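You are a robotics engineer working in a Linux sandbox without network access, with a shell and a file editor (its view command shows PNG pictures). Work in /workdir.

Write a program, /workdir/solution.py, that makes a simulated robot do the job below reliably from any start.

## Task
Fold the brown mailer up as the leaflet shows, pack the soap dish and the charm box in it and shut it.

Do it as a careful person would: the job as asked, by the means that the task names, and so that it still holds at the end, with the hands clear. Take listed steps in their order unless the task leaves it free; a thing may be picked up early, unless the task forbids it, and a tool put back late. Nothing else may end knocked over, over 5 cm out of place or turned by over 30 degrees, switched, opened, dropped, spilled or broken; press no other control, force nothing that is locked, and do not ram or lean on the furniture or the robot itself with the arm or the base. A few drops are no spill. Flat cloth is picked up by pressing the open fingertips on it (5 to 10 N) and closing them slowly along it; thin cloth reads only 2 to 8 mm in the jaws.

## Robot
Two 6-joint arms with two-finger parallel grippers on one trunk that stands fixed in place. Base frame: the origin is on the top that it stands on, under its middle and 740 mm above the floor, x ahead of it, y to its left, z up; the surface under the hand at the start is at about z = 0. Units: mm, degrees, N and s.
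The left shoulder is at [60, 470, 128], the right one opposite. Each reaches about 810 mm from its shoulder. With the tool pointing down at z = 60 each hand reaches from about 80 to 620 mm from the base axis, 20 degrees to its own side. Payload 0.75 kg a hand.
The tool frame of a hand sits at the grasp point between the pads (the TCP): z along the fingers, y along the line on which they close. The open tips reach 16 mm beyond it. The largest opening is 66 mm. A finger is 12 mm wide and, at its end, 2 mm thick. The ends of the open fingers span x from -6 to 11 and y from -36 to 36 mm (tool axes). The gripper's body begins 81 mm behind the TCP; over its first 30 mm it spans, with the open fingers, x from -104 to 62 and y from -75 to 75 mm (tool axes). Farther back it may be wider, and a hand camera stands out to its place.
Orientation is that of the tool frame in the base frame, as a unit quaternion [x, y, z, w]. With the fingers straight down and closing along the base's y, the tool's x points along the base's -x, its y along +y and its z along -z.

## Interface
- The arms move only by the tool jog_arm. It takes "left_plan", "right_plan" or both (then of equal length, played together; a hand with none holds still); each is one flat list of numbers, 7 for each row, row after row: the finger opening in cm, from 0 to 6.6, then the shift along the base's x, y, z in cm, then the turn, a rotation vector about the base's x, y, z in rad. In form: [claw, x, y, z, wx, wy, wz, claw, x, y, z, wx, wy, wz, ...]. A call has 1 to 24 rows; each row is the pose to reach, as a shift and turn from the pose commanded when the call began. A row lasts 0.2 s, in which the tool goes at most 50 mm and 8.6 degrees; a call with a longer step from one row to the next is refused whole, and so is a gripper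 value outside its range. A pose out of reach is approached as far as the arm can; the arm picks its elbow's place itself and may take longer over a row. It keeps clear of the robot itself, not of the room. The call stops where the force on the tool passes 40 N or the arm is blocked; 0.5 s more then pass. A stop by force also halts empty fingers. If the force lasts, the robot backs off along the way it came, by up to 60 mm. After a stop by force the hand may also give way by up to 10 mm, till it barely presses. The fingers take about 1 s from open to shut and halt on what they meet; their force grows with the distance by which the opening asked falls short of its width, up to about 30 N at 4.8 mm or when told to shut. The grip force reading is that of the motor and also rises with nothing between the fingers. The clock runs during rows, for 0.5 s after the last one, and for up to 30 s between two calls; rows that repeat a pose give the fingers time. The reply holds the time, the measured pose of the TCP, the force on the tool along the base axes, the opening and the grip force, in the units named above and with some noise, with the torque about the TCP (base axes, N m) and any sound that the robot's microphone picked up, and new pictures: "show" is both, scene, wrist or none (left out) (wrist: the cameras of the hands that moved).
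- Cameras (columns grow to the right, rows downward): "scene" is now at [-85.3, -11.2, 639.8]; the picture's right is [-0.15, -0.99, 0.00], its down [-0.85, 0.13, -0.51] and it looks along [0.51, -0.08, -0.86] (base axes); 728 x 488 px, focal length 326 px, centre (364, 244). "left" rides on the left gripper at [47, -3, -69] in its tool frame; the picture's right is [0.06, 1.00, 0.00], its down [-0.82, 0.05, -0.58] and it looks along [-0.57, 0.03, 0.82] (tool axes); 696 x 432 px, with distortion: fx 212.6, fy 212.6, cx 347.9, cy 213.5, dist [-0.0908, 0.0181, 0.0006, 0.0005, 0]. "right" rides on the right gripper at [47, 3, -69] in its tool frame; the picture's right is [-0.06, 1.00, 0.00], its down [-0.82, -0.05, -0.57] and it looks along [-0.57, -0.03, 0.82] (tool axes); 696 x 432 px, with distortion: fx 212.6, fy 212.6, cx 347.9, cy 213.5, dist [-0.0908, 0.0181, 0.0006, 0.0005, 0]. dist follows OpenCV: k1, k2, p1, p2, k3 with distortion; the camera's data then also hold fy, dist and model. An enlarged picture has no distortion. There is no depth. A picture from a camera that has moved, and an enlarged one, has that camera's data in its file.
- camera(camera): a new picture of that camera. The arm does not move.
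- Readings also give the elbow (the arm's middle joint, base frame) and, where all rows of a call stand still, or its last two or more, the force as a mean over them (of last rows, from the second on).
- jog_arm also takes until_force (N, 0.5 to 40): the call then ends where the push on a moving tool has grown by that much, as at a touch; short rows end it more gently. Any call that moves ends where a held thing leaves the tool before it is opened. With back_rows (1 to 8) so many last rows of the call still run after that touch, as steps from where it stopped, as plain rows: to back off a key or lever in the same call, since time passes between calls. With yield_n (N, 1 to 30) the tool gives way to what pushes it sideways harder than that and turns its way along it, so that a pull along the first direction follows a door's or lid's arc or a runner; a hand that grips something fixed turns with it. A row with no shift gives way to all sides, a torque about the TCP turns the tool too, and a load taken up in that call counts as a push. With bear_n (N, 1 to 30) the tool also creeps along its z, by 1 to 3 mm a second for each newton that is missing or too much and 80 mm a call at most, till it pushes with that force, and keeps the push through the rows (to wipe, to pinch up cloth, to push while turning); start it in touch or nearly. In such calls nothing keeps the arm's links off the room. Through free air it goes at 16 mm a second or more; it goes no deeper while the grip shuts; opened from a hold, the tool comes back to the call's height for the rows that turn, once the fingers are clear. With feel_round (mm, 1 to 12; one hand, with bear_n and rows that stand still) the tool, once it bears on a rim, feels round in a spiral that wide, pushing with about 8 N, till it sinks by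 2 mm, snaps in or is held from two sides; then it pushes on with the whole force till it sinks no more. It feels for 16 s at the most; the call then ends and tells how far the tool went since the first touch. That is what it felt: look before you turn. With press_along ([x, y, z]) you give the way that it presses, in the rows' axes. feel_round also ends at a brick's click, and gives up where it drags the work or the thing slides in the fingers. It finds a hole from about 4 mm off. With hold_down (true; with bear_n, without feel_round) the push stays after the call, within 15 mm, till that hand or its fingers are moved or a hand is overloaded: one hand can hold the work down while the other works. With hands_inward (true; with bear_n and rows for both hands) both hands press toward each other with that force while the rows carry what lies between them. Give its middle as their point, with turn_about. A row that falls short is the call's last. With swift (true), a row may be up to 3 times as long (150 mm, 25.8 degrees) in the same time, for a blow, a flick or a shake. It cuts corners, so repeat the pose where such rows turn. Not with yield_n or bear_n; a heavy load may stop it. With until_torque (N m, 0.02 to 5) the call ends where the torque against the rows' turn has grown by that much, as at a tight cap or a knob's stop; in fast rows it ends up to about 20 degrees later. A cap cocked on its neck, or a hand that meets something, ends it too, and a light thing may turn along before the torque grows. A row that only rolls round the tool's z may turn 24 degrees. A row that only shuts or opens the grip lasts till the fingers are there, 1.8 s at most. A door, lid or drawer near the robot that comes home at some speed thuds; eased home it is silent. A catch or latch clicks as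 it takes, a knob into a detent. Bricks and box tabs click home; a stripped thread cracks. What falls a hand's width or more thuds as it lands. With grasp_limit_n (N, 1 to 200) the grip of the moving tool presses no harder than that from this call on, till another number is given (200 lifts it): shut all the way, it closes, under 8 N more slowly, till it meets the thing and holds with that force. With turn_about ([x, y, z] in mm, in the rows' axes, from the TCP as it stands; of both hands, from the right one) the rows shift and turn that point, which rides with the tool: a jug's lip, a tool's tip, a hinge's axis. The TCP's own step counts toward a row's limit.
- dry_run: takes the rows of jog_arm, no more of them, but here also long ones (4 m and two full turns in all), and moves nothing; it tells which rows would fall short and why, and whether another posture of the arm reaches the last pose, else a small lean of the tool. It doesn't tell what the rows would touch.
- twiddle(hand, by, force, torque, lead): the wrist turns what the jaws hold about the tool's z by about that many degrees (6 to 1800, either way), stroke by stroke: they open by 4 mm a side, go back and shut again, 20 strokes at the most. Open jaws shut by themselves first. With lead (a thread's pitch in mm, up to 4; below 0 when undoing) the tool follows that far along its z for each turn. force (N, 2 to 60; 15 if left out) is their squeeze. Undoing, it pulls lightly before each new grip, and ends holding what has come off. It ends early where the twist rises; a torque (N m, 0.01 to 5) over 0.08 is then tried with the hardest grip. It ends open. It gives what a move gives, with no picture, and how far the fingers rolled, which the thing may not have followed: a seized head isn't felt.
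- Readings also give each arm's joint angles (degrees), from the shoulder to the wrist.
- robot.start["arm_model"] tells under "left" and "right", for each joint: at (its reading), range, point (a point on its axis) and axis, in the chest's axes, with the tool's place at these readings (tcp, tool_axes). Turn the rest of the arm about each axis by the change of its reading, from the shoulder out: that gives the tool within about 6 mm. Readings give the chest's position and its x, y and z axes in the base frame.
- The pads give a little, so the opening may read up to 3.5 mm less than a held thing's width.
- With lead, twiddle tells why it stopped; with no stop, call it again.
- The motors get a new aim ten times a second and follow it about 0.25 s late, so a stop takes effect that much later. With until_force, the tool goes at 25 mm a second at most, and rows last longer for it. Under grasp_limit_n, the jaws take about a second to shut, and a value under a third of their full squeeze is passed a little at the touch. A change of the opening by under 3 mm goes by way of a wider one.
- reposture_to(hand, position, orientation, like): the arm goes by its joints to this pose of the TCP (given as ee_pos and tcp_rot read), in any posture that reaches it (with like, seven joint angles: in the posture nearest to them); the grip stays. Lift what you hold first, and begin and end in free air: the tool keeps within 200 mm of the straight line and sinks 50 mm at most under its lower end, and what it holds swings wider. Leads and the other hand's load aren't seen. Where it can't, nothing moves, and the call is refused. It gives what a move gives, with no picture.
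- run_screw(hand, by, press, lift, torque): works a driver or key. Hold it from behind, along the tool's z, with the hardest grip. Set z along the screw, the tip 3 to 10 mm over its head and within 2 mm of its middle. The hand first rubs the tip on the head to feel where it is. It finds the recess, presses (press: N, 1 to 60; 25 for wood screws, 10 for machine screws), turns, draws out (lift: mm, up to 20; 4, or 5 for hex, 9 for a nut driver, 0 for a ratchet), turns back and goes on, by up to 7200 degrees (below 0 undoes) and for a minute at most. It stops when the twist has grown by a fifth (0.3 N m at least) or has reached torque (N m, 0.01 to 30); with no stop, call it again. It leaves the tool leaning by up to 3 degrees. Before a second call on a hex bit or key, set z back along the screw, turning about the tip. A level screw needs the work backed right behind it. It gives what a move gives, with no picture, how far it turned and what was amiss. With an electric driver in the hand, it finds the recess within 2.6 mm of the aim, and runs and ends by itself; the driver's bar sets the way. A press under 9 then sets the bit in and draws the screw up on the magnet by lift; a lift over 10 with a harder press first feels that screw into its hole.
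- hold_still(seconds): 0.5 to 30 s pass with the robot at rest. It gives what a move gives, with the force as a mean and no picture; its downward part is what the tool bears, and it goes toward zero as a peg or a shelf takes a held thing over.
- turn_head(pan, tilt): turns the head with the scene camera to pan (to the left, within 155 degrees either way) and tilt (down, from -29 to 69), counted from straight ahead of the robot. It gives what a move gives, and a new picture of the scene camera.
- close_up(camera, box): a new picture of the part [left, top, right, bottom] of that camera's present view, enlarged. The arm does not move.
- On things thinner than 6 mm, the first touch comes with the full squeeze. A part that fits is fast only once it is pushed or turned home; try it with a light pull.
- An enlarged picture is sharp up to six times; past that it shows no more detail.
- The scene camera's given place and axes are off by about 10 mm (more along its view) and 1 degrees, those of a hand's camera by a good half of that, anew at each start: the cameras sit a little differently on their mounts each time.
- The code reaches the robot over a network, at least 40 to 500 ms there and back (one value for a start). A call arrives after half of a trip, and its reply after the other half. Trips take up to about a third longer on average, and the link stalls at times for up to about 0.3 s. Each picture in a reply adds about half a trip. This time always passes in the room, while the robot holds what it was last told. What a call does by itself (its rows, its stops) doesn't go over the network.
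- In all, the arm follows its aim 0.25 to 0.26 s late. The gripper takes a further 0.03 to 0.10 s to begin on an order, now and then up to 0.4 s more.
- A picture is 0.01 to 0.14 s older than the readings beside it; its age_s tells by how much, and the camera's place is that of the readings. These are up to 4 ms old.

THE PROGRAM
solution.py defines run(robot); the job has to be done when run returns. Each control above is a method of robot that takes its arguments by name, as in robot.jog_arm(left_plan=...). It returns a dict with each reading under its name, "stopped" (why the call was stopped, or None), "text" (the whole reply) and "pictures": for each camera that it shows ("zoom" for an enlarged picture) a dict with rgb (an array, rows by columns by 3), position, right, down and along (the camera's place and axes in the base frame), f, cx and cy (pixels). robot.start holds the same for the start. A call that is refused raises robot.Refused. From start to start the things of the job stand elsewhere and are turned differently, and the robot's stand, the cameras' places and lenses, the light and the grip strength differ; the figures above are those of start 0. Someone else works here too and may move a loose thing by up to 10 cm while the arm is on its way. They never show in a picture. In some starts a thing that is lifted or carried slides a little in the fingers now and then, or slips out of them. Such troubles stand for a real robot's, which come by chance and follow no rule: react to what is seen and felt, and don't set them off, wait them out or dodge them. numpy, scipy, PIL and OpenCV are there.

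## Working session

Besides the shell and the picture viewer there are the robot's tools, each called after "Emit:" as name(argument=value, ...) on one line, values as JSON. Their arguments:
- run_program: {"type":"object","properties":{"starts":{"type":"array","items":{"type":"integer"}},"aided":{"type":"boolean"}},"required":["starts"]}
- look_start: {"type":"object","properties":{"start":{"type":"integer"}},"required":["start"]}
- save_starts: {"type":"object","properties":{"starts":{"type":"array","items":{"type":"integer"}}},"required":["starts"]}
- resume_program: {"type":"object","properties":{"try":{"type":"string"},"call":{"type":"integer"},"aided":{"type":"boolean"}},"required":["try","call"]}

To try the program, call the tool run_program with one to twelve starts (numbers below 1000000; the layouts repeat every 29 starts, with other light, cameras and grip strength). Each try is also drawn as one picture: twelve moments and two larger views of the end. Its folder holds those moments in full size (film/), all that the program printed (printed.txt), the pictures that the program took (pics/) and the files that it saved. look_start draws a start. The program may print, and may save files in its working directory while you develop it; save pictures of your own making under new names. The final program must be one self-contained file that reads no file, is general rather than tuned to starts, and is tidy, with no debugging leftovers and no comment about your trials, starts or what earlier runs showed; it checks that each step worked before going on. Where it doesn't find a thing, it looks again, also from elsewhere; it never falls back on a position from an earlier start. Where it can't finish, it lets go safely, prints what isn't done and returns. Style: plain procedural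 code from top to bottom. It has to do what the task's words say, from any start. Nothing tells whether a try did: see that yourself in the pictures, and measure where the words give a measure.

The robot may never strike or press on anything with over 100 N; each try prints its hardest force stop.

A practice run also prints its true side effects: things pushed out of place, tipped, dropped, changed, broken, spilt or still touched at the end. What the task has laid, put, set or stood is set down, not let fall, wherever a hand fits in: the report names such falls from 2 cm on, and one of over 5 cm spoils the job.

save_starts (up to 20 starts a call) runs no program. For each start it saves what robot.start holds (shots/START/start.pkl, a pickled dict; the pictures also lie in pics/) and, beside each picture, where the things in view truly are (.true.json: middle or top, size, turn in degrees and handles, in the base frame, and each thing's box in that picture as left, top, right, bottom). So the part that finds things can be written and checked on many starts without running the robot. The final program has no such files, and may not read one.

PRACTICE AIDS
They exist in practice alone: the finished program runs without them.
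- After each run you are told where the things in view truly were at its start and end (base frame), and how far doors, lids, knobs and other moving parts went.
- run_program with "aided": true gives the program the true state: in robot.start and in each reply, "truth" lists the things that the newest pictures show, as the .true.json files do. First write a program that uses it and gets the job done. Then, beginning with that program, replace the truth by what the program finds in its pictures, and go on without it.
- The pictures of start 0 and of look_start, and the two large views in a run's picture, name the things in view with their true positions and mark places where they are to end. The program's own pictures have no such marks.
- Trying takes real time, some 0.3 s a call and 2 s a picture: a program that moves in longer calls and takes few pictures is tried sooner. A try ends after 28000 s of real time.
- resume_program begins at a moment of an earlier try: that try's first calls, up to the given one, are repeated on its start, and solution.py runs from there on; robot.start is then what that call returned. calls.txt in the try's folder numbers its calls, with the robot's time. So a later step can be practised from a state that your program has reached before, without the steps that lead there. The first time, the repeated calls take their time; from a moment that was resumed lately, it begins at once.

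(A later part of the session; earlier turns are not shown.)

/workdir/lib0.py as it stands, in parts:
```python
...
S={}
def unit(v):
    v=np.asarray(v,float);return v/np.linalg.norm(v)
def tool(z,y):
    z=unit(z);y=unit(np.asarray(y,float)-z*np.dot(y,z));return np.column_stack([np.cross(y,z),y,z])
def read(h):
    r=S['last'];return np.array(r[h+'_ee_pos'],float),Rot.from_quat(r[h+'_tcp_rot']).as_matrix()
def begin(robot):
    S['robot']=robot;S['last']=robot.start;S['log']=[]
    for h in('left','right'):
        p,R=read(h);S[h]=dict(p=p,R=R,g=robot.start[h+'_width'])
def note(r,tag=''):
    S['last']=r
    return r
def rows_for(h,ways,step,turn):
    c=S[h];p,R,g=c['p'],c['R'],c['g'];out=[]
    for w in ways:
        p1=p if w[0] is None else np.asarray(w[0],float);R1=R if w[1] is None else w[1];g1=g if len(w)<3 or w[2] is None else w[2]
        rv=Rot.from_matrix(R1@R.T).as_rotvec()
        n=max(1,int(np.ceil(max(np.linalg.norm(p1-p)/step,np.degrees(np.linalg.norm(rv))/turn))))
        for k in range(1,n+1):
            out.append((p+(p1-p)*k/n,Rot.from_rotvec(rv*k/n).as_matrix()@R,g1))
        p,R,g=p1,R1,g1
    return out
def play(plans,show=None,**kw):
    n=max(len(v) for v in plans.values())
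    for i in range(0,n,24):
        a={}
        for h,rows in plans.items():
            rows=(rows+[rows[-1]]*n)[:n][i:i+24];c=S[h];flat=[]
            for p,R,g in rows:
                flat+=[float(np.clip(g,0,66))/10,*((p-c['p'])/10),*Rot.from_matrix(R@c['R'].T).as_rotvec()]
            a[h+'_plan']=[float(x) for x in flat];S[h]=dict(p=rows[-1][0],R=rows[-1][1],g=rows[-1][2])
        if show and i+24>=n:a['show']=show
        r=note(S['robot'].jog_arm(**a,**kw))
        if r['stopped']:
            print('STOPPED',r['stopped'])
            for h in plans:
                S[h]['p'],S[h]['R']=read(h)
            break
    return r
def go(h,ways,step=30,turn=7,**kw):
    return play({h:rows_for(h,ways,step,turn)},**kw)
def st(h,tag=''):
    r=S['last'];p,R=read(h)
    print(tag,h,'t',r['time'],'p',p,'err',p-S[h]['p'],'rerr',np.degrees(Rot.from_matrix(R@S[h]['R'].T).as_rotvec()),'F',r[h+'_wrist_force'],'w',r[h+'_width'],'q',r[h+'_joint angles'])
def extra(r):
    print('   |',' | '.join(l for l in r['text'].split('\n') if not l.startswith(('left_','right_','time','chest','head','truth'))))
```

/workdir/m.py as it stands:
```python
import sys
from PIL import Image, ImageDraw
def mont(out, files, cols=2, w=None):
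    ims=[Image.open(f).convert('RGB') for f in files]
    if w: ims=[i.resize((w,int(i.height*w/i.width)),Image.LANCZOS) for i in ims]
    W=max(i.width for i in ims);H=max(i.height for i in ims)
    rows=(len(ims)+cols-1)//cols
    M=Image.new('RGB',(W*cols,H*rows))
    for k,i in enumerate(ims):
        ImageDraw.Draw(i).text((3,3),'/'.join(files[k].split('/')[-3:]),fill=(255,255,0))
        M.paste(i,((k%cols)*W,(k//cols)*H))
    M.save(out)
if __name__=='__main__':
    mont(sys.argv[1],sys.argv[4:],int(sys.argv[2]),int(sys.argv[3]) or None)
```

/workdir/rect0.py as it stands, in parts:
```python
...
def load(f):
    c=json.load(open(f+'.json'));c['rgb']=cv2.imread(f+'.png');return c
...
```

```bash
cd /workdir; ls runs/004*/pics; cut -c1-330 runs/004*/printed.txt | grep -v '^truth' | head -60;  python3 m.py v/a.png 2 0 $(ls runs/004*/pics/*_left.png | tail -4) $(ls runs/004*/pics/*_scene.png | tail -2)
```

```text
000_left.json
000_left.png
000_right.json
000_right.png
000_scene.json
000_scene.png
002_left.json
002_left.png
002_scene.json
002_scene.png
003_left.json
003_left.png
004_left.json
004_left.png
004_scene.json
004_scene.png
005_left.json
005_left.png
005_scene.json
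005_scene.png
 left t 0.0 p [380.2 172.4 203.4] err [0. 0. 0.] rerr [0. 0. 0.] F [0.6, -0.2, 0.5] w 66.2 q [42.9, 16.3, 0.0, 72.9, 0.1, 92.1, 42.6]
 right t 0.0 p [ 379.6 -170.9  203.7] err [0. 0. 0.] rerr [0. 0. 0.] F [0.8, 0.0, -0.4] w 66.1 q [43.1, 16.4, 0.0, 72.7, 0.1, 92.0, 42.7]
left hand would fall short: row 3 (row 3: the arm is stretched; short by 637.0 mm and 0.0 degrees; no clear posture reaches the last pose from here)
 left t 3.8 p [203.9 259.8 204.2] err [ 3.9 -0.2  4.2] rerr [-0.2  1.5  0.6] F [1.3, -1.5, 1.6] w 66.2 q [54.6, -19.0, 0.0, 114.2, 1.3, 85.6, -34.9]
time: 3.8
left_ee_pos: [203.9, 259.8, 204.2]
left_tcp_rot: [0.703, 0.711, -0.01, -0.008]
left_wrist_force: [1.3, -1.5, 1.6]
left_wrist_torque: [0.01, -0.01, 0.02]
left_width: 66.2
left_finger_force: 0.0
left_joint angles: [54.6, -19.0, 0.0, 114.2, 1.3, 85.6, -34.9]
left_elbow: [38.5, 504.9, 431.9]
right_ee_pos: [379.7, -170.8, 203.7]
right_tcp_rot: [-0.003, 1.0, -0.006, -0.007]
right_wrist_force: [-0.2, -0.3, -0.4]
right_wrist_torque: [-0.03, 0.05, -0.01]
right_width: 66.1
right_finger_force: 0.0
right_joint angles: [43.1, 16.4, 0.0, 72.7, 0.1, 92.0, 42.7]
right_elbow: [164.4, -376.8, 399.5]
left joints allow a turn about the tool's z of: [140.0, -210.0]
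chest position: [0.2, 0.0, 128.0]
chest axes: [[1.0, 0.0, 0.0], [0.0, 1.0, 0.0], [0.0, 0.0, 1.0]]
head pan, tilt: [1.3, 68.8]
 left t 6.4 p [128.7 201.9  85.4] err [-1.3  1.9  5.4] rerr [ 0.2  0.9 -1. ] F [-0.3, -1.3, 0.4] w 66.2 q [50.1, -13.0, 0.0, 142.4, 48.7, 52.5, -100.3]
   | left joints allow a turn about the tool's z of: [70.0, -270.0]
 left t 8.5 p [103.6 180.8  67.1] err [3.6 0.8 7.1] rerr [-0.2  0.6 -0.8] F [1.1, -0.4, 1.8] w 66.2 q [47.5, -1.2, 0.0, 159.7, 104.8, 57.8, -154.9]
   | left joints allow a turn about the tool's z of: [20.0, -330.0]
 left t 11.7 p [226.8 285.2 104.6] err [-3.2  5.2  4.6] rerr [-0.7  1.7  0.2] F [-0.5, -0.2, -0.7] w 0.1 q [46.5, -14.9, 0.0, 130.4, 1.9, 65.1, -44.1]
   | left joints allow a turn about the tool's z of: [130.0, -210.0]
 left t 13.4 p [229.7 282.6  55.8] err [-0.3  2.6 10.8] rerr [-0.9  1.1  0.4] F [0.2, 0.5, 0.9] w 0.1 q [46.7, -9.0, 0.0, 135.5, 1.7, 53.6, -44.0]
   | left joints allow a turn about the tool's z of: [130.0, -220.0]
40 left t 14.6 p [229.7 282.5  49. ] err [-0.3  2.5  9. ] rerr [-1.   1.   0.3] F [0.2, 0.2, 1.5] w 0.1 q [46.8, -8.1, 0.0, 136.1, 1.7, 52.0, -44.0]
37 left t 15.9 p [229.9 282.2  45.9] err [-0.1  2.2  8.9] rerr [-1.   1.1  0.3] F [-0.6, 0.0, 0.3] w 0.1 q [46.8, -7.6, 0.0, 136.3, 1.8, 51.4, -44.0]
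34 left t 17.2 p [230.2 282.1  42.5] err [0.2 2.1 8.5] rerr [-0.9  1.1  0.3] F [0.8, -0.1, 1.2] w 0.1 q [46.8, -7.0, 0.0, 136.5, 1.8, 50.6, -44.0]
31 left t 18.4 p [230.1 281.8  38.7] err [0.1 1.8 7.7] rerr [-0.9  1.1  0.3] F [0.2, 0.1, 1.1] w 0.1 q [46.8, -6.5, 0.0, 136.9, 1.8, 49.7, -44.1]
28 left t 19.7 p [230.8 281.5  35.9] err [0.8 1.5 7.9] rerr [-0.9  1.1  0.3] F [0.4, 0.1, 1.0] w 0.1 q [46.8, -6.0, 0.0, 137.0, 1.8, 49.0, -44.1]
25 left t 21.0 p [230.2 281.5  33. ] err [0.2 1.5 8. ] rerr [-0.9  1.1  0.3] F [0.2, 0.4, 0.6] w 0.1 q [46.8, -5.5, 0.0, 137.3, 1.8, 48.3, -44.1]
22 left t 22.4 p [230.  281.6  29.9] err [0.  1.6 7.9] rerr [-0.9  1.1  0.3] F [0.1, -0.1, 1.0] w 0.1 q [46.8, -5.1, 0.0, 137.6, 1.8, 47.6, -44.1]
19 left t 23.7 p [230.5 281.2  26.4] err [0.5 1.2 7.4] rerr [-1.   1.   0.3] F [0.3, -0.1, 1.2] w 0.1 q [46.9, -4.5, 0.0, 137.8, 1.8, 46.8, -44.1]
16 left t 25.0 p [230.2 281.3  24. ] err [0.2 1.3 8. ] rerr [-0.9  1.1  0.3] F [0.6, 1.0, 1.1] w 0.1 q [46.9, -4.1, 0.0, 137.9, 1.9, 46.2, -44.2]
13 left t 26.3 p [230.6 280.6  21.4] err [0.6 0.6 8.4] rerr [-0.9  1.1  0.3] F [0.3, -0.3, 0.3] w 0.1 q [46.9, -3.5, 0.0, 138.0, 1.9, 45.7, -44.2]
10 left t 27.6 p [230.5 280.8  17.9] err [0.5 0.8 7.9] rerr [-1.   1.   0.3] F [0.5, 0.4, 0.0] w 0.1 q [46.9, -3.0, 0.0, 138.3, 1.9, 44.8, -44.2]
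7 left t 28.9 p [230.7 280.6  16.9] err [0.7 0.6 9.9] rerr [-1.   1.   0.3] F [-3.5, 3.5, 17.0] w 0.1 q [46.9, -2.8, 0.0, 138.3, 1.9, 44.5, -44.2]
4 left t 30.2 p [230.6 280.6  16.9] err [ 0.6  0.6 12.9] rerr [-1.   1.   0.3] F [-6.1, 5.4, 29.7] w 0.1 q [46.9, -2.8, 0.0, 138.4, 2.0, 44.5, -44.3]
STOPPED stopped in row 2 (left hand): the force on the tool passed its limit at 41 N (the readings are from after the stop); the commanded pose is now the measured one
1 left t 31.9 p [228.9 280.1  17. ] err [0. 0. 0.] rerr [0. 0. 0.] F [-0.2, 0.0, -0.1] w 0.1 q [47.2, -3.0, 0.0, 138.5, 2.0, 44.6, -44.2]
STOPPED stopped in row 2 (left hand): the force on the tool passed its limit at 48 N (the readings are from after the stop); the commanded pose is now the measured one
2 left t 33.4 p [229.1 279.9  16.9] err [0. 0. 0.] rerr [0. 0. 0.] F [-1.7, 0.6, 4.9] w 0.1 q [47.7, -2.9, 0.0, 138.5, 1.1, 44.5, -42.6]
STOPPED stopped in row 2 (left hand): the force on the tool passed its limit at 50 N (the readings are from after the stop); the commanded pose is now the measured one
5 left t 34.8 p [229.3 279.9  16.9] err [0. 0. 0.] rerr [0. 0. 0.] F [-1.9, 0.0, 5.9] w 0.1 q [47.8, -3.0, 0.0, 138.5, 0.9, 44.3, -42.4]
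8 left t 36.1 p [229.  279.7  16.8] err [-1.  -0.3  8.8] rerr [-0.2  0.1  0.4] F [-8.7, 7.8, 30.5] w 0.1 q [48.2, -2.9, 0.0, 138.5, 0.3, 44.3, -41.6]
11 left t 37.4 p [229.  279.7  16.8] err [-1.  -0.3  5.8] rerr [-0.2  0.   0.4] F [-8.3, 5.7, 26.4] w 0.1 q [48.2, -2.9, 0.0, 138.5, 0.2, 44.3, -41.6]
14 left t 38.6 p [229.1 279.7  16.9] err [-0.9 -0.3  2.9] rerr [-0.2  0.   0.4] F [-4.8, 2.1, 10.6] w 0.1 q [48.2, -2.9, 0.0, 138.5, 0.2, 44.4, -41.6]
17 left t 39.9 p [229.  279.8  16.9] err [-1.  -0.2 -0.1] rerr [-0.2  0.1  0.3] F [-1.9, 0.0, 1.8] w 0.1 q [48.3, -2.9, 0.0, 138.4, 0.2, 44.5, -41.6]
20 left t 41.2 p [228.1 281.9  17.1] err [-1.9  1.9 -2.9] rerr [0.4 0.4 0.2] F [-1.6, 0.3, -1.6] w 0.1 q [48.2, -2.9, 0.0, 138.4, -0.1, 45.1, -41.7]
23 left t 42.5 p [227.7 282.   18.1] err [-2.3  2.  -4.9] rerr [0.7 0.6 0.2] F [0.6, -0.5, -2.1] w 0.1 q [48.2, -3.1, 0.0, 138.2, -0.1, 45.8, -41.7]
26 left t 43.8 p [227.6 282.6  21.2] err [-2.4  2.6 -4.8] rerr [0.6 0.5 0.2] F [-0.4, 0.6, -1.2] w 0.1 q [48.2, -3.6, 0.0, 138.1, -0.1, 46.4, -41.7]
29 left t 45.0 p [227.9 282.5  23.8] err [-2.1  2.5 -5.2] rerr [0.7 0.6 0.2] F [-0.6, -0.1, -1.6] w 0.1 q [48.2, -4.0, 0.0, 137.8, -0.1, 47.1, -41.7]
```

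View /workdir/v/a.png

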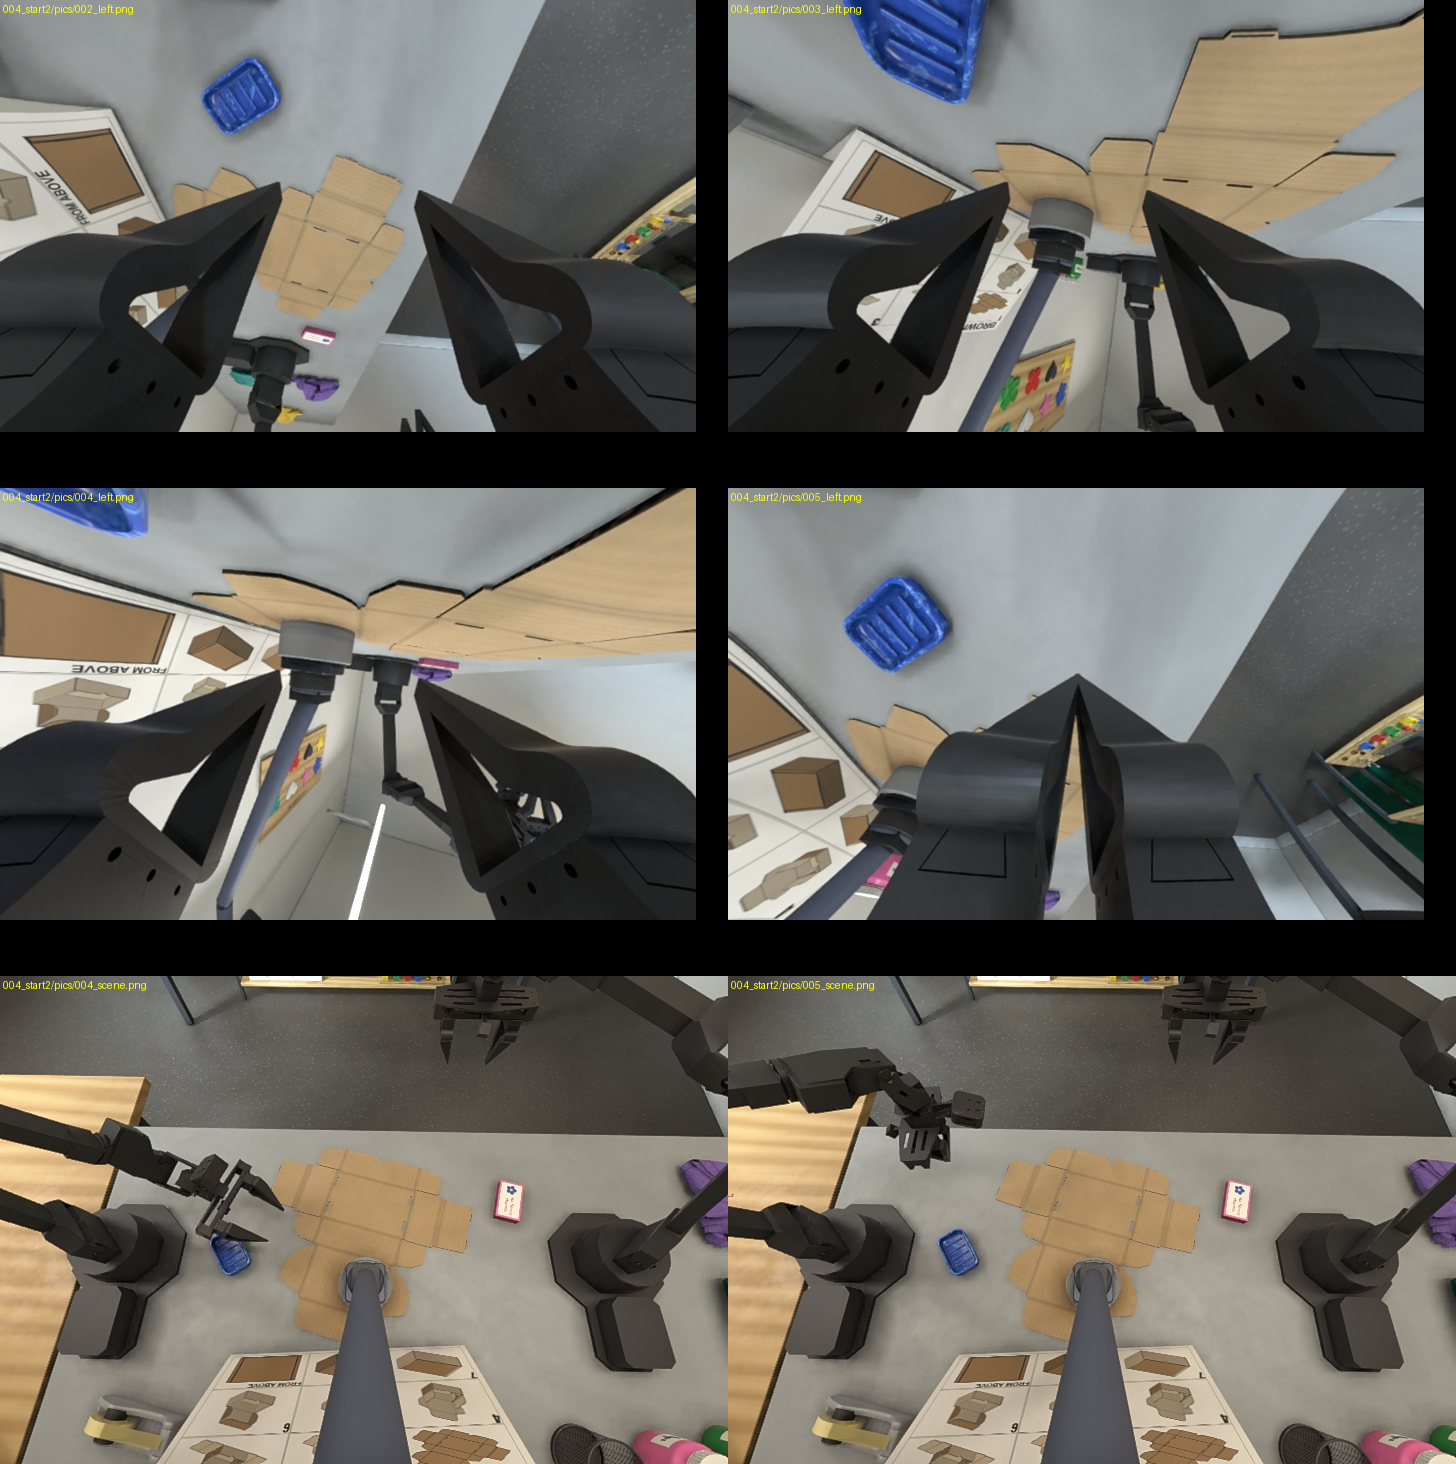

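```bash
cd /workdir; cat >> lib0.py <<'E'
def frame(truth):
    t=[t for t in truth if t['name']=='brown mailer'][0];a=np.radians(t['yaw'])
    return np.array([t['centre'][0],t['centre'][1],0.]),np.array([[np.cos(a),-np.sin(a),0],[np.sin(a),np.cos(a),0],[0,0,1]])
def angles(r):
    o={t['name'][13:]:t['now'] for t in r.get('truth',[]) if 'now' in t and abs(t['now'])>0.6}
    m=[(t['centre'],t['yaw'],t['tilt']) for t in r.get('truth',[]) if t['name']=='brown mailer']
    print('     ',m,o)
def settle(h,p,R,n=2):
    for k in range(n):
        q,Q=read(h);c=S[h]
        go(h,[(c['p']+p-q,R@Q.T@c['R'])]*2)
def px(c,P):
    d=np.asarray(P,float)-c['position'];z=d@c['along']
    return np.stack([c['cx']+c['f']*(d@c['right'])/z,c['cy']+c['f']*(d@c['down'])/z],-1)
def zoom(P,w=120):
    u,v=px(S['robot'].start['pictures']['scene'],P)
    return note(S['robot'].close_up(camera='scene',box=[int(u-w/2),int(v-w/3),int(u+w/2),int(v+w/3)]))
E
cat > e.py <<'E'
def run(robot):
    begin(robot)
    c0,M=frame(robot.start['truth'])
    W=lambda x,y,z:c0+M@[x,y,z]
    # shape of the gripper
    a=np.array([200,60,300.]);d=unit(a-robot.start['pictures']['scene']['position'])
    z=np.array([0,-1.,0]);n=unit(np.cross(d,z))
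    go('left',[(a,tool(z,-n))]);st('left');zoom(a+[0,40,0],150)
    go('left',[(a,tool(z,np.cross(n,z)*1))]);st('left');zoom(a+[0,40,0],150)
    go('left',[(a,tool(z,-n),0)]);st('left');zoom(a+[0,40,0],150);zoom(a,50)
    def at(h,tip,R): return (tip-16*R[:,2],R)
    Rr=M@tool([.45,0,-1],[0,-1,0]);Rl=M@tool([-.5,0,-1],[0,-1,0])
    play({'right':rows_for('right',[(*at('right',W(-30,0,60),Rr),0)],30,7),'left':rows_for('left',[(*at('left',W(225,0,60),Rl),0)],30,7)})
    st('left');st('right')
    settle('right',*at('right',W(-30,0,25),Rr));st('right')
    go('right',[(S['right']['p']-[0,0,40],None)],step=4,until_force=4);st('right')
    settle('left',*at('left',W(225,0,25),Rl));st('left')
    r=go('left',[(S['left']['p']-[0,0,40],None)],step=4,until_force=3,show='both');st('left');angles(r)
    go('right',[(S['right']['p']-[0,0,4],None)]);st('right')
    r=go('left',[(S['left']['p']+M@[-30,0,0],None)],step=2,until_force=8,show='both');st('left');st('right');angles(r)
    zoom(W(211,0,0),60)
    for k in range(4):
        r=go('left',[(S['left']['p']+M@[-3,0,6],None)],step=2,show='scene');st('left');angles(r)
    zoom(W(150,0,0),150)
E
cat lib0.py e.py > solution.py
```

```text
(no output)
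```

Emit:
run_program(starts=[2], aided=true)

```text
start 2: the program ran to its end; ended at 42 s after 22 calls; force stops 0; side effects: none; picture: runs/005_start2/film.png
truly, at the start (base frame, mm): brown mailer middle [176.0, -4.0, 2.0], turned 75.0 degrees; soap dish middle [63.0, 269.0, 9.0], turned -146.0 degrees; brown mailer inside top [173.0, -3.0, 3.0], turned 75.0 degrees; charm box middle [185.0, -298.0, 9.0], turned 166.0 degrees; brown mailer right front ear middle [287.0, 80.0, 2.0], turned to -0.0 degrees (shut 90.0, open 0.0); brown mailer right inner wall middle [224.0, 173.0, 2.0], turned to 0.0 degrees (shut 90.0, open 0.0); brown mailer left front ear middle [230.0, -132.0, 2.0], turned to -0.0 degrees (shut 90.0, open 0.0); brown mailer right wall top middle [216.0, 141.0, 2.0], turned to 0.0 degrees (shut 90.0, open 0.0); brown mailer right outer wall middle [207.0, 110.0, 2.0], turned to -0.0 degrees (shut 90.0, open 0.0); brown mailer front wall middle [259.0, -27.0, 2.0], turned to 0.0 degrees (shut 90.0, open 0.0); brown mailer left outer wall middle [146.0, -118.0, 2.0], turned to -0.0 degrees (shut 90.0, open 0.0); brown mailer left wall top middle [137.0, -150.0, 2.0], turned to 0.0 degrees (shut 90.0, open 0.0); brown mailer left inner wall middle [129.0, -181.0, 2.0], turned to 0.0 degrees (shut 90.0, open 0.0); brown mailer right back ear middle [123.0, 124.0, 2.0], turned to 0.0 degrees (shut 90.0, open 0.0); brown mailer back wall middle [93.0, 18.0, 2.0], turned to -0.0 degrees (shut 90.0, open 0.0); brown mailer left back ear middle [66.0, -88.0, 2.0], turned to 0.0 degrees (shut 90.0, open 0.0)
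truly, at the end (base frame, mm): brown mailer middle [176.0, -4.0, 2.0], turned 75.0 degrees; soap dish middle [63.0, 269.0, 9.0], turned -146.0 degrees; brown mailer inside top [173.0, -3.0, 3.0], turned 75.0 degrees; charm box middle [185.0, -298.0, 9.0], turned 166.0 degrees; brown mailer right inner wall middle [224.0, 173.0, 2.0], turned to 0.0 degrees (shut 90.0, open 0.0); brown mailer left outer wall middle [146.0, -118.0, 2.0], turned to -0.0 degrees (shut 90.0, open 0.0); brown mailer right wall top middle [216.0, 141.0, 2.0], turned to 0.0 degrees (shut 90.0, open 0.0); brown mailer front wall middle [259.0, -27.0, 2.0], turned to 0.0 degrees (shut 90.0, open 0.0); brown mailer left front ear middle [230.0, -132.0, 2.0], turned to -0.0 degrees (shut 90.0, open 0.0); brown mailer back wall middle [93.0, 18.0, 2.0], turned to -0.0 degrees (shut 90.0, open 0.0); brown mailer left wall top middle [137.0, -150.0, 2.0], turned to 0.0 degrees (shut 90.0, open 0.0); brown mailer right outer wall middle [207.0, 110.0, 2.0], turned to -0.0 degrees (shut 90.0, open 0.0); brown mailer left back ear middle [66.0, -88.0, 2.0], turned to 0.0 degrees (shut 90.0, open 0.0); brown mailer left inner wall middle [129.0, -181.0, 2.0], turned to 0.0 degrees (shut 90.0, open 0.0); brown mailer right back ear middle [123.0, 124.0, 2.0], turned to 0.0 degrees (shut 90.0, open 0.0); brown mailer right front ear middle [287.0, 80.0, 2.0], turned to -0.0 degrees (shut 90.0, open 0.0)
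truly, parts that move: brown mailer right front ear turns from 90 (shut) to 0 (open) degrees: -0 at the start, -0 to -0 on the way, -0 at the end; brown mailer right inner wall turns from 90 (shut) to 0 (open) degrees: 0 at the start, 0 to 0 on the way, 0 at the end; brown mailer left front ear turns from 90 (shut) to 0 (open) degrees: -0 at the start, -0 to -0 on the way, -0 at the end; brown mailer right wall top turns from 90 (shut) to 0 (open) degrees: 0 at the start, 0 to 0 on the way, 0 at the end; brown mailer right outer wall turns from 90 (shut) to 0 (open) degrees: -0 at the start, -0 to -0 on the way, -0 at the end; brown mailer front wall turns from 90 (shut) to 0 (open) degrees: 0 at the start, 0 to 0 on the way, 0 at the end; brown mailer left outer wall turns from 90 (shut) to 0 (open) degrees: -0 at the start, -0 to -0 on the way, -0 at the end; brown mailer left wall top turns from 90 (shut) to 0 (open) degrees: 0 at the start, 0 to 0 on the way, 0 at the end
.6 p [232.2 224.2  80.5] err [-3.9  4.   6.2] rerr [ 9.1 36.7 74.2] F [-0.7, 1.4, -0.6] w 0.1 q [38.7, -9.7, 0.0, 135.6, 34.6, 47.9, -5.2]
 right t 16.6 p [176.  -46.3  84.1] err [ 9.5 -7.   9.5] rerr [-2.3 -0.4  3.5] F [-0.2, 0.3, 1.2] w 0.2 q [74.4, 8.4, 0.0, 111.0, 1.1, 38.5, 174.9]
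 right t 18.7 p [173.3 -43.8  63.8] err [ 24.6 -16.2  67.5] rerr [-5.   0.1  9. ] F [-0.4, -0.2, 0.6] w 0.2 q [74.5, 10.2, 0.0, 113.2, 2.5, 33.4, 175.4]
 right t 21.6 p [172.7 -44.5  25.1] err [ 24.  -16.9  68.8] rerr [-4.9  0.2  9.1] F [-1.6, -0.9, 0.5] w 0.2 q [74.5, 14.6, 0.0, 115.9, 3.1, 26.3, 174.6]
 left t 26.4 p [237.8 220.6  36.2] err [2.  1.5 4.1] rerr [ 9.1 37.9 74.7] F [1.2, -0.9, -0.8] w 0.1 q [39.0, -1.6, 0.0, 137.3, 39.1, 40.6, -95.2]
STOPPED stopped in row 8 (left hand): the force on the tool changed by as much as was asked; the commanded pose now lies on the row's line, as far along as the tool got
 left t 28.9 p [238.  220.6  18.8] err [0. 0. 0.] rerr [0. 0. 0.] F [-1.9, -0.4, 1.1] w 0.1 q [39.0, 1.0, 0.0, 139.1, 43.9, 36.2, -101.3]
      [([176.0, -4.0, 2.0], 75.0, 0)] {}
 right t 30.6 p [173.2 -43.7  23.5] err [ 24.5 -16.1  71.2] rerr [-4.6 -0.   9.1] F [0.8, 0.5, -0.1] w 0.2 q [74.5, 14.8, 0.0, 116.0, 3.0, 25.7, 174.7]
STOPPED stopped in row 4 (left hand): the force on the tool changed by as much as was asked; the commanded pose now lies on the row's line, as far along as the tool got
 left t 32.3 p [238.2 220.2  18.8] err [0. 0. 0.] rerr [0. 0. 0.] F [0.3, -0.6, 0.3] w 0.1 q [39.2, 1.0, 0.0, 139.0, 43.4, 36.1, -100.2]
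 right t 32.3 p [173.5 -43.8  23.4] err [ 24.8 -16.2  71.1] rerr [-4.6 -0.2  9.1] F [0.3, 0.1, 0.2] w 0.2 q [74.5, 14.8, 0.0, 116.0, 2.8, 25.6, 174.8]
      [([176.0, -4.0, 2.0], 75.0, 0)] {}
 left t 34.8 p [236.6 220.1  21.5] err [-0.8  2.8 -3.3] rerr [ 0.2  0.4 -0.1] F [0.4, 0.2, -0.2] w 0.1 q [39.3, 0.6, 0.0, 138.7, 42.2, 37.2, -98.8]
      [([176.0, -4.0, 2.0], 75.0, 0)] {}
 left t 36.8 p [235.6 218.4  26.1] err [-1.   4.  -4.7] rerr [ 0.3  0.5 -0.2] F [0.5, 1.0, -0.9] w 0.1 q [39.9, -0.2, 0.0, 138.3, 41.2, 37.7, -97.1]
      [([176.0, -4.0, 2.0], 75.0, 0)] {}
 left t 38.7 p [233.8 214.9  32.4] err [-2.1  3.4 -4.4] rerr [ 0.3  0.5 -0.2] F [-0.1, -0.2, -1.3] w 0.1 q [40.7, -1.1, 0.0, 137.7, 40.0, 38.6, -94.8]
      [([176.0, -4.0, 2.0], 75.0, 0)] {}
 left t 40.5 p [233.1 212.9  37.5] err [-2.   4.3 -5.3] rerr [ 0.3  0.5 -0.2] F [0.8, -0.6, -2.5] w 0.1 q [41.2, -1.8, 0.0, 137.1, 39.0, 39.3, -93.1]
      [([176.0, -4.0, 2.0], 75.0, 0)] {}
```

```bash
cd /workdir; d=$(ls -d runs/* | tail -1); cut -c1-250 $d/printed.txt|head -8;  python3 m.py v/a.png 2 0 $d/pics/*_zoom.png $(ls $d/pics/*_left.png | tail -2)
```

```text
 left t 5.5 p [198.1  59.1 300.1] err [-1.9 -0.9  0.1] rerr [ 1.4  0.9 -1.5] F [-1.1, 0.8, 0.6] w 66.2 q [55.9, -14.2, 0.0, 129.6, 119.4, 41.9, -169.5]
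 left t 7.3 p [198.1  59.1 299.8] err [-1.9 -0.9 -0.2] rerr [ 2.8 84.3 -0.3] F [-1.0, 0.0, -0.4] w 66.2 q [55.6, -14.1, 0.0, 129.3, 118.0, 42.1, -174.9]
 left t 11.3 p [204.3  59.4 304.4] err [ 4.3 -0.6  4.4] rerr [-0.6 83.  -0.6] F [-0.2, -0.1, 0.3] w 0.1 q [55.7, -13.9, 0.0, 129.9, 123.6, 42.5, -90.9]
 left t 16.6 p [232.2 224.2  80.5] err [-3.9  4.   6.2] rerr [ 9.1 36.7 74.2] F [-0.7, 1.4, -0.6] w 0.1 q [38.7, -9.7, 0.0, 135.6, 34.6, 47.9, -5.2]
 right t 16.6 p [176.  -46.3  84.1] err [ 9.5 -7.   9.5] rerr [-2.3 -0.4  3.5] F [-0.2, 0.3, 1.2] w 0.2 q [74.4, 8.4, 0.0, 111.0, 1.1, 38.5, 174.9]
 right t 18.7 p [173.3 -43.8  63.8] err [ 24.6 -16.2  67.5] rerr [-5.   0.1  9. ] F [-0.4, -0.2, 0.6] w 0.2 q [74.5, 10.2, 0.0, 113.2, 2.5, 33.4, 175.4]
 right t 21.6 p [172.7 -44.5  25.1] err [ 24.  -16.9  68.8] rerr [-4.9  0.2  9.1] F [-1.6, -0.9, 0.5] w 0.2 q [74.5, 14.6, 0.0, 115.9, 3.1, 26.3, 174.6]
 left t 26.4 p [237.8 220.6  36.2] err [2.  1.5 4.1] rerr [ 9.1 37.9 74.7] F [1.2, -0.9, -0.8] w 0.1 q [39.0, -1.6, 0.0, 137.3, 39.1, 40.6, -95.2]
```

View /workdir/v/a.png

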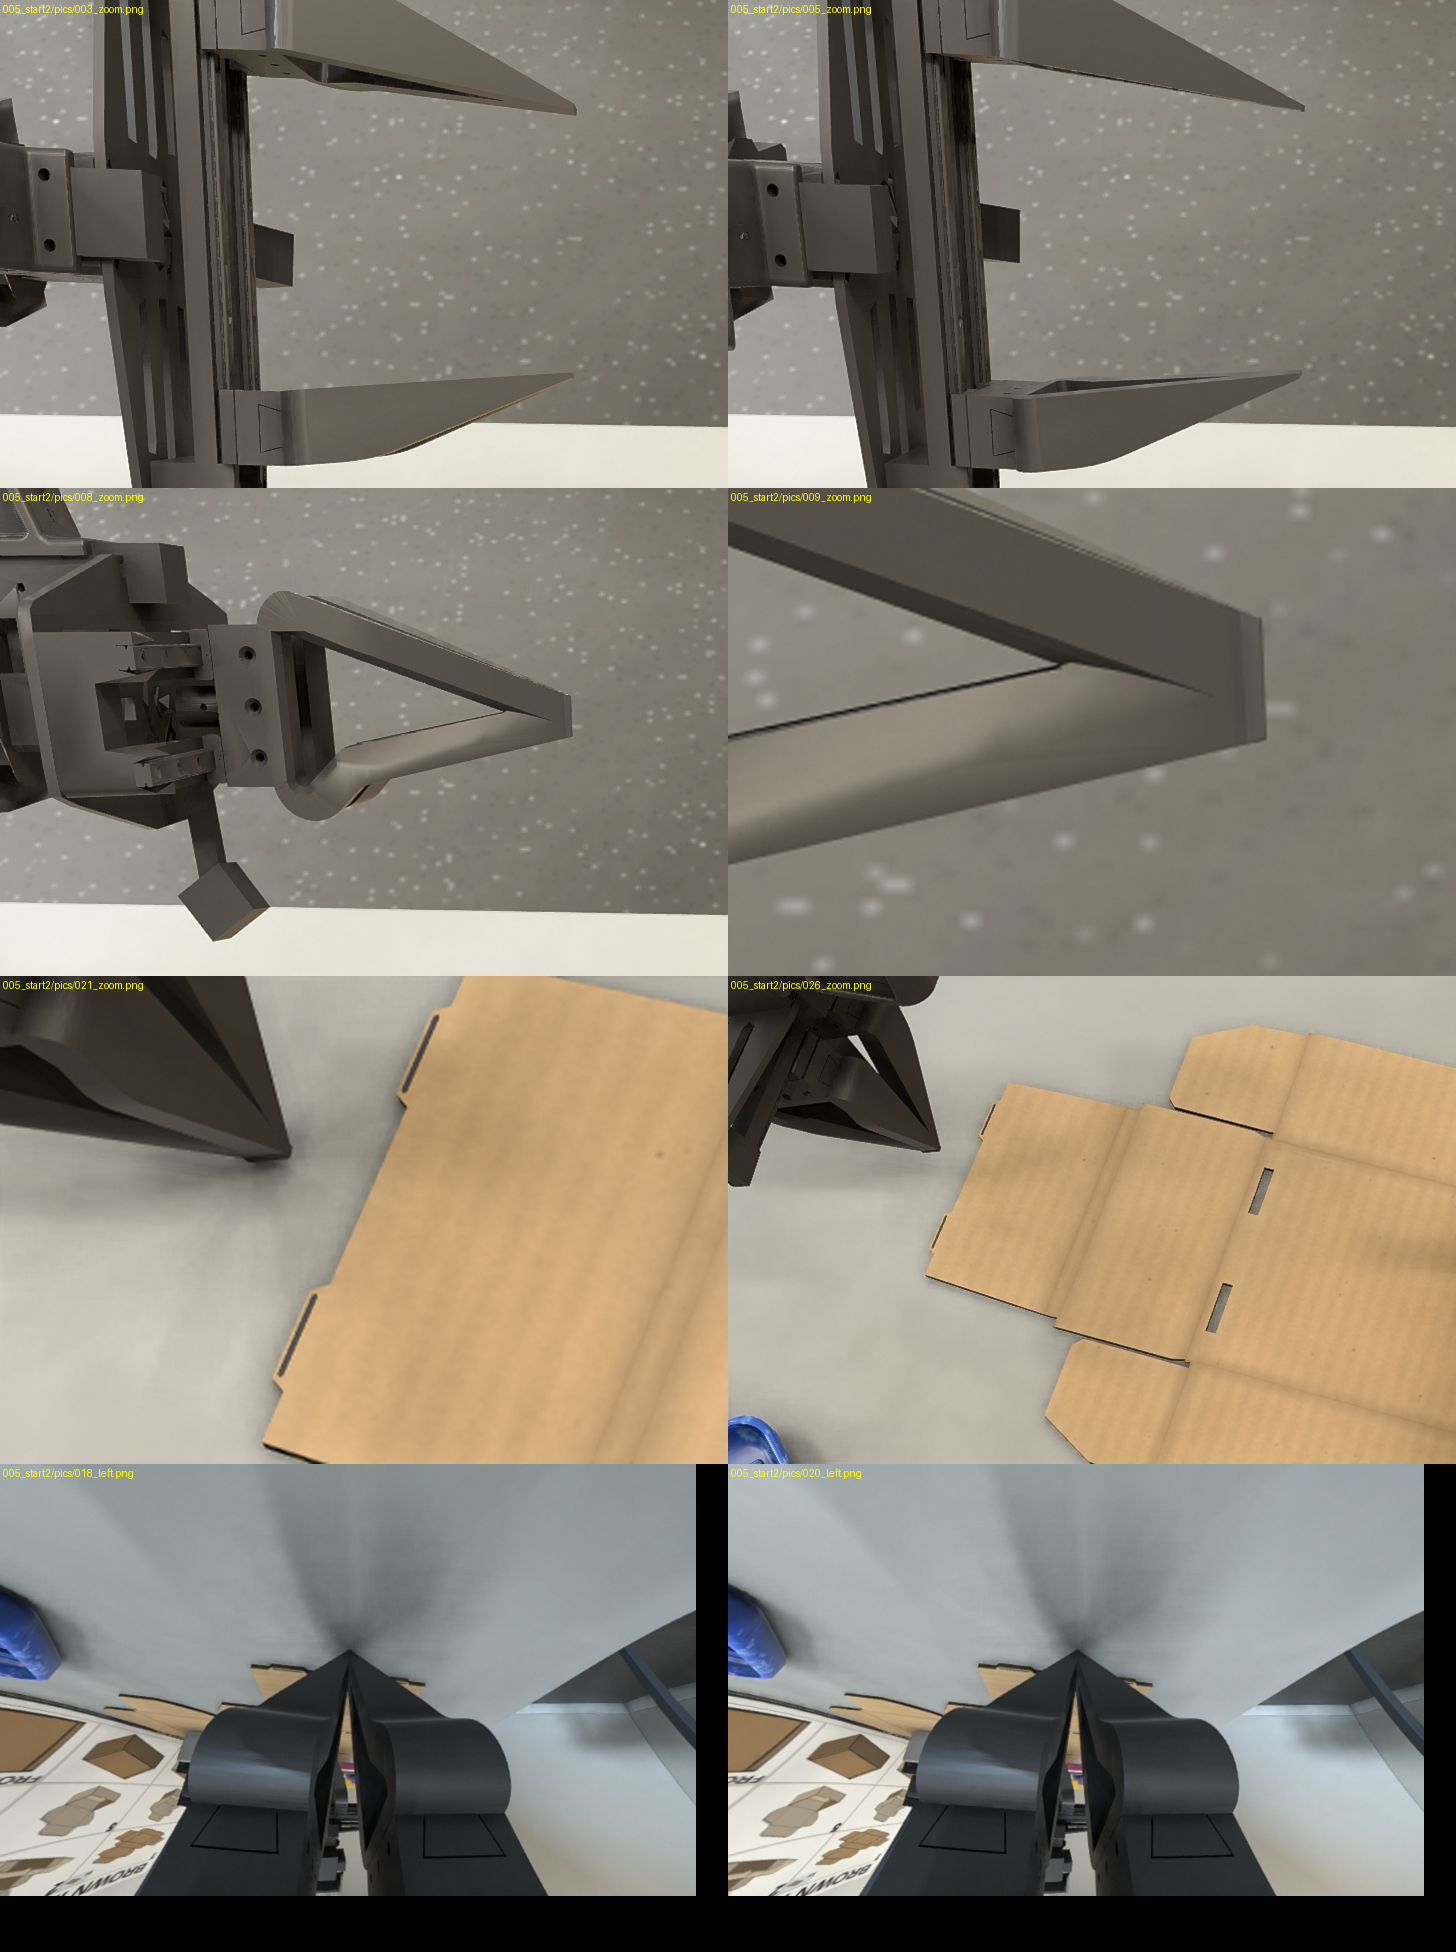

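```bash
cd /workdir; python3 - <<'E'
import pickle,numpy as np
from scipy.spatial.transform import Rotation as Rot
np.set_printoptions(precision=2,suppress=True,linewidth=200)
for s in (0,2,7):
  st=pickle.load(open(f'shots/{s}/start.pkl','rb'))
  for h in('left','right'):
    m=st['arm_model'][h];P=np.array(m['point']);A=np.array(m['axis']);tcp=np.array(m['tcp']);R=np.array(m['tool_axes']).T
    for j in range(6,-1,-1):
        if j==2: continue
        Q=Rot.from_rotvec(A[j]*np.radians(-m['at'][j])).as_matrix()
        tcp=P[j]+Q@(tcp-P[j]);R=Q@R
        for k in range(j+1,7): P[k]=P[j]+Q@(P[k]-P[j]);A[k]=Q@A[k]
    print(h,P.tolist() if 0 else P.ravel(),A.ravel(),tcp,R.ravel())
E
```

```text
left [ 60.   470.   -48.    60.   470.     0.    60.   470.     0.   119.49 470.05 300.07 119.54 469.99 500.14 119.56 470.01 600.12 119.59 470.   704.84] [ 0.  0. -1.  0.  1.  0.  0.  0.  0.  0.  1. -0.  0. -0. -1.  0.  1. -0.  0. -0. -1.] [119.52 470.07 799.86] [ 1.  0. -0. -0.  1.  0.  0. -0.  1.]
right [  60.   -470.    -48.     60.   -470.     -0.     60.   -470.     -0.    119.55 -469.96  300.09  119.64 -469.95  500.04  119.65 -469.97  600.07  119.65 -469.98  704.79] [ 0.  0.  1. -0.  1.  0.  0.  0.  0. -0.  1. -0.  0.  0.  1.  0.  1. -0.  0.  0.  1.] [ 119.61 -469.96  799.81] [ 1. -0. -0.  0.  1.  0.  0. -0.  1.]
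left [ 60.   470.   -48.    60.   470.     0.    60.   470.     0.   119.5  469.95 300.06 119.5  470.   500.05 119.5  470.02 600.04 119.46 469.99 704.77] [ 0.  0. -1.  0.  1.  0.  0.  0.  0.  0.  1. -0.  0. -0. -1.  0.  1. -0.  0. -0. -1.] [119.32 469.97 799.79] [ 1.  0. -0. -0.  1.  0.  0.  0.  1.]
right [  60.   -470.    -48.     60.   -470.      0.     60.   -470.      0.    119.55 -469.98  300.1   119.62 -470.    499.99  119.6  -470.04  600.04  119.65 -470.01  704.76] [ 0.  0.  1.  0.  1.  0.  0.  0.  0.  0.  1. -0.  0. -0.  1.  0.  1.  0. -0. -0.  1.] [ 119.56 -469.94  799.78] [ 1. -0. -0.  0.  1. -0.  0. -0.  1.]
left [ 60.   470.   -48.    60.   470.     0.    60.   470.     0.   119.54 469.94 300.02 119.47 470.03 500.01 119.49 470.01 600.   119.47 470.04 704.73] [ 0.  0. -1. -0.  1.  0.  0.  0.  0. -0.  1.  0.  0. -0. -1. -0.  1. -0. -0. -0. -1.] [119.47 470.05 799.77] [ 1.  0. -0. -0.  1.  0.  0. -0.  1.]
right [  60.   -470.    -48.     60.   -470.      0.     60.   -470.      0.    119.54 -470.04  300.03  119.54 -470.02  500.04  119.59 -470.05  600.07  119.66 -470.03  704.79] [ 0.  0.  1. -0.  1.  0.  0.  0.  0. -0.  1.  0.  0. -0.  1.  0.  1.  0.  0. -0.  1.] [ 119.58 -469.96  799.81] [ 1. -0. -0.  0.  1. -0.  0.  0.  1.]
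```

```bash
cd /workdir; python3 - <<'E'
s=open('lib0.py').read()
s=s.replace("def rows_for(h,ways,step,turn):",'''SH={'left':np.array([60,470,128.]),'right':np.array([60,-470,128.])}
DOWN=np.diag([-1.,1,-1])
def Rz(a): return Rot.from_rotvec([0,0,np.radians(a)]).as_matrix()
def Ry(a): return Rot.from_rotvec([0,np.radians(a),0]).as_matrix()
def Rx(a): return Rot.from_rotvec([np.radians(a),0,0]).as_matrix()
def ik(h,p,R):
    w=p-199.8*R[:,2]-SH[h];a=np.degrees(np.arctan2(w[1],w[0]));r=np.hypot(w[0],w[1]);d=np.hypot(r,w[2])
    L=np.hypot(59.55,300);off=np.degrees(np.arctan2(59.55,300))
    q4=np.degrees(np.arccos(np.clip((d*d-L*L-9e4)/(600*L),-1,1)))
    q2=np.degrees(np.arctan2(r,w[2])-np.arccos(np.clip((L*L+d*d-9e4)/(2*L*d),-1,1)))-off;q4+=off
    Q=(Rz(a)@Ry(q2+q4)).T@R
    q6=np.degrees(np.arccos(np.clip(Q[2,2],-1,1)));q5=np.degrees(np.arctan2(Q[1,2],Q[0,2]));q7=np.degrees(np.arctan2(Q[2,1],-Q[2,0]))
    return np.array([a,q2,q4,q5,q6,q7])
def split(h,p,R):
    z=R[:,2];ax=np.cross([0,0,-1.],z);n=np.linalg.norm(ax);sw=ax/n*np.arctan2(n,-z[2]) if n>1e-9 else np.zeros(3)
    T=Rot.from_rotvec(-sw).as_matrix()@R@DOWN;psi=np.degrees(np.arctan2(T[1,0],T[0,0]))
    q=ik(h,p,R);guess=q[0]-q[5]-(q[3]*np.cos(np.radians(q[4])) if abs(q[3])<90 else 0)
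    return sw,guess+(psi-guess+180)%360-180
def join(sw,psi): return Rot.from_rotvec(sw).as_matrix()@Rz(psi)@DOWN
def rows_for(h,ways,step,turn):''')
s=s.replace('''        rv=Rot.from_matrix(R1@R.T).as_rotvec()
        n=max(1,int(np.ceil(max(np.linalg.norm(p1-p)/step,np.degrees(np.linalg.norm(rv))/turn))))
        for k in range(1,n+1):
            out.append((p+(p1-p)*k/n,Rot.from_rotvec(rv*k/n).as_matrix()@R,g1))
''','''        s0,a0=split(h,p,R);s1,a1=split(h,p1,R1)
        n=max(1,int(np.ceil(max(np.linalg.norm(p1-p)/step,(np.degrees(np.linalg.norm(s1-s0))+abs(a1-a0))/turn))))
        for k in range(1,n+1):
            out.append((p+(p1-p)*k/n,join(s0+(s1-s0)*k/n,a0+(a1-a0)*k/n),g1))
''')
s=s.replace("        if r['stopped']:","        if 'short' in r['text']: extra(r)\n        if r['stopped']:")
s=s.replace("print('STOPPED',r['stopped'])","print('STOPPED',r['stopped'][:90])")
s=s.replace("('left_','right_','time','chest','head','truth')","('left_','right_','time','chest','head','truth','left j','right j','stops so')")
open('lib0.py','w').write(s)
E
cat > e.py <<'E'
def run(robot):
    begin(robot)
    c0,M=frame(robot.start['truth'])
    W=lambda x,y,z:c0+M@[x,y,z]
    def at(h,tip,R): return (tip-16*R[:,2],R)
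    Rr=M@tool([.4,0,-1],[1,0,0]);Rl=M@tool([-.4,0,-1],[1,0,0])
    print(ik('right',*at('right',W(-30,0,60),Rr)),ik('left',*at('left',W(225,0,60),Rl)))
    play({'right':rows_for('right',[(*at('right',W(-30,0,60),Rr),0)],30,7),'left':rows_for('left',[(*at('left',W(225,0,60),Rl),0)],30,7)})
    st('left');st('right')
    settle('right',*at('right',W(-30,0,20),Rr));st('right')
    go('right',[(S['right']['p']-[0,0,40],None)],step=4,until_force=4);st('right')
    settle('left',*at('left',W(225,0,20),Rl));st('left')
    r=go('left',[(S['left']['p']-[0,0,40],None)],step=4,until_force=3,show='both');st('left');angles(r)
    go('right',[(S['right']['p']-[0,0,4],None)]);st('right')
    for k in range(7):
        r=go('left',[(S['left']['p']+M@[-3,0,0],None)],step=2);st('left')
    zoom(W(211,0,0),60)
    for k in range(4):
        r=go('left',[(S['left']['p']+M@[-3,0,6],None)],step=2,show='scene');st('left');angles(r)
    zoom(W(150,0,0),150)
E
cat lib0.py e.py > solution.py; cat > last.sh <<'E'
d=$(ls -d runs/* | tail -1); echo $d
E
chmod +x last.sh; python3 - <<'E'
exec(open('lib0.py').read())
for s in (0,2):
  s_=pickle.load(open(f'shots/{s}/start.pkl','rb'));S['last']=s_
  for h in('left','right'): print(ik(h,*read(h)),s_[h+'_joint angles'],split(h,*read(h)))
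E
```

```text
[ 0.2 -3.7 99.3  0.  85.5  0.2] [-0.2, -3.7, 0.0, 99.3, 0.0, 85.5, -0.3] (array([0., 0., 0.]), np.float64(0.0))
[ 24.9 -12.2  89.1  -0.  104.1  24.7] [24.9, -12.1, 0.0, 89.1, 0.0, 104.2, 24.7] (array([-0.,  0.,  0.]), np.float64(0.22918281247558525))
[-42.9  16.4  72.8  -0.1  92.1 -42.6] [42.9, 16.3, 0.0, 72.9, 0.1, 92.1, 42.6] (array([0., 0., 0.]), np.float64(-0.22918281247555683))
[43.1 16.4 72.7  0.  92.1 42.9] [43.1, 16.4, 0.0, 72.7, 0.1, 92.0, 42.7] (array([-0.,  0.,  0.]), np.float64(0.22918281247555683))
```

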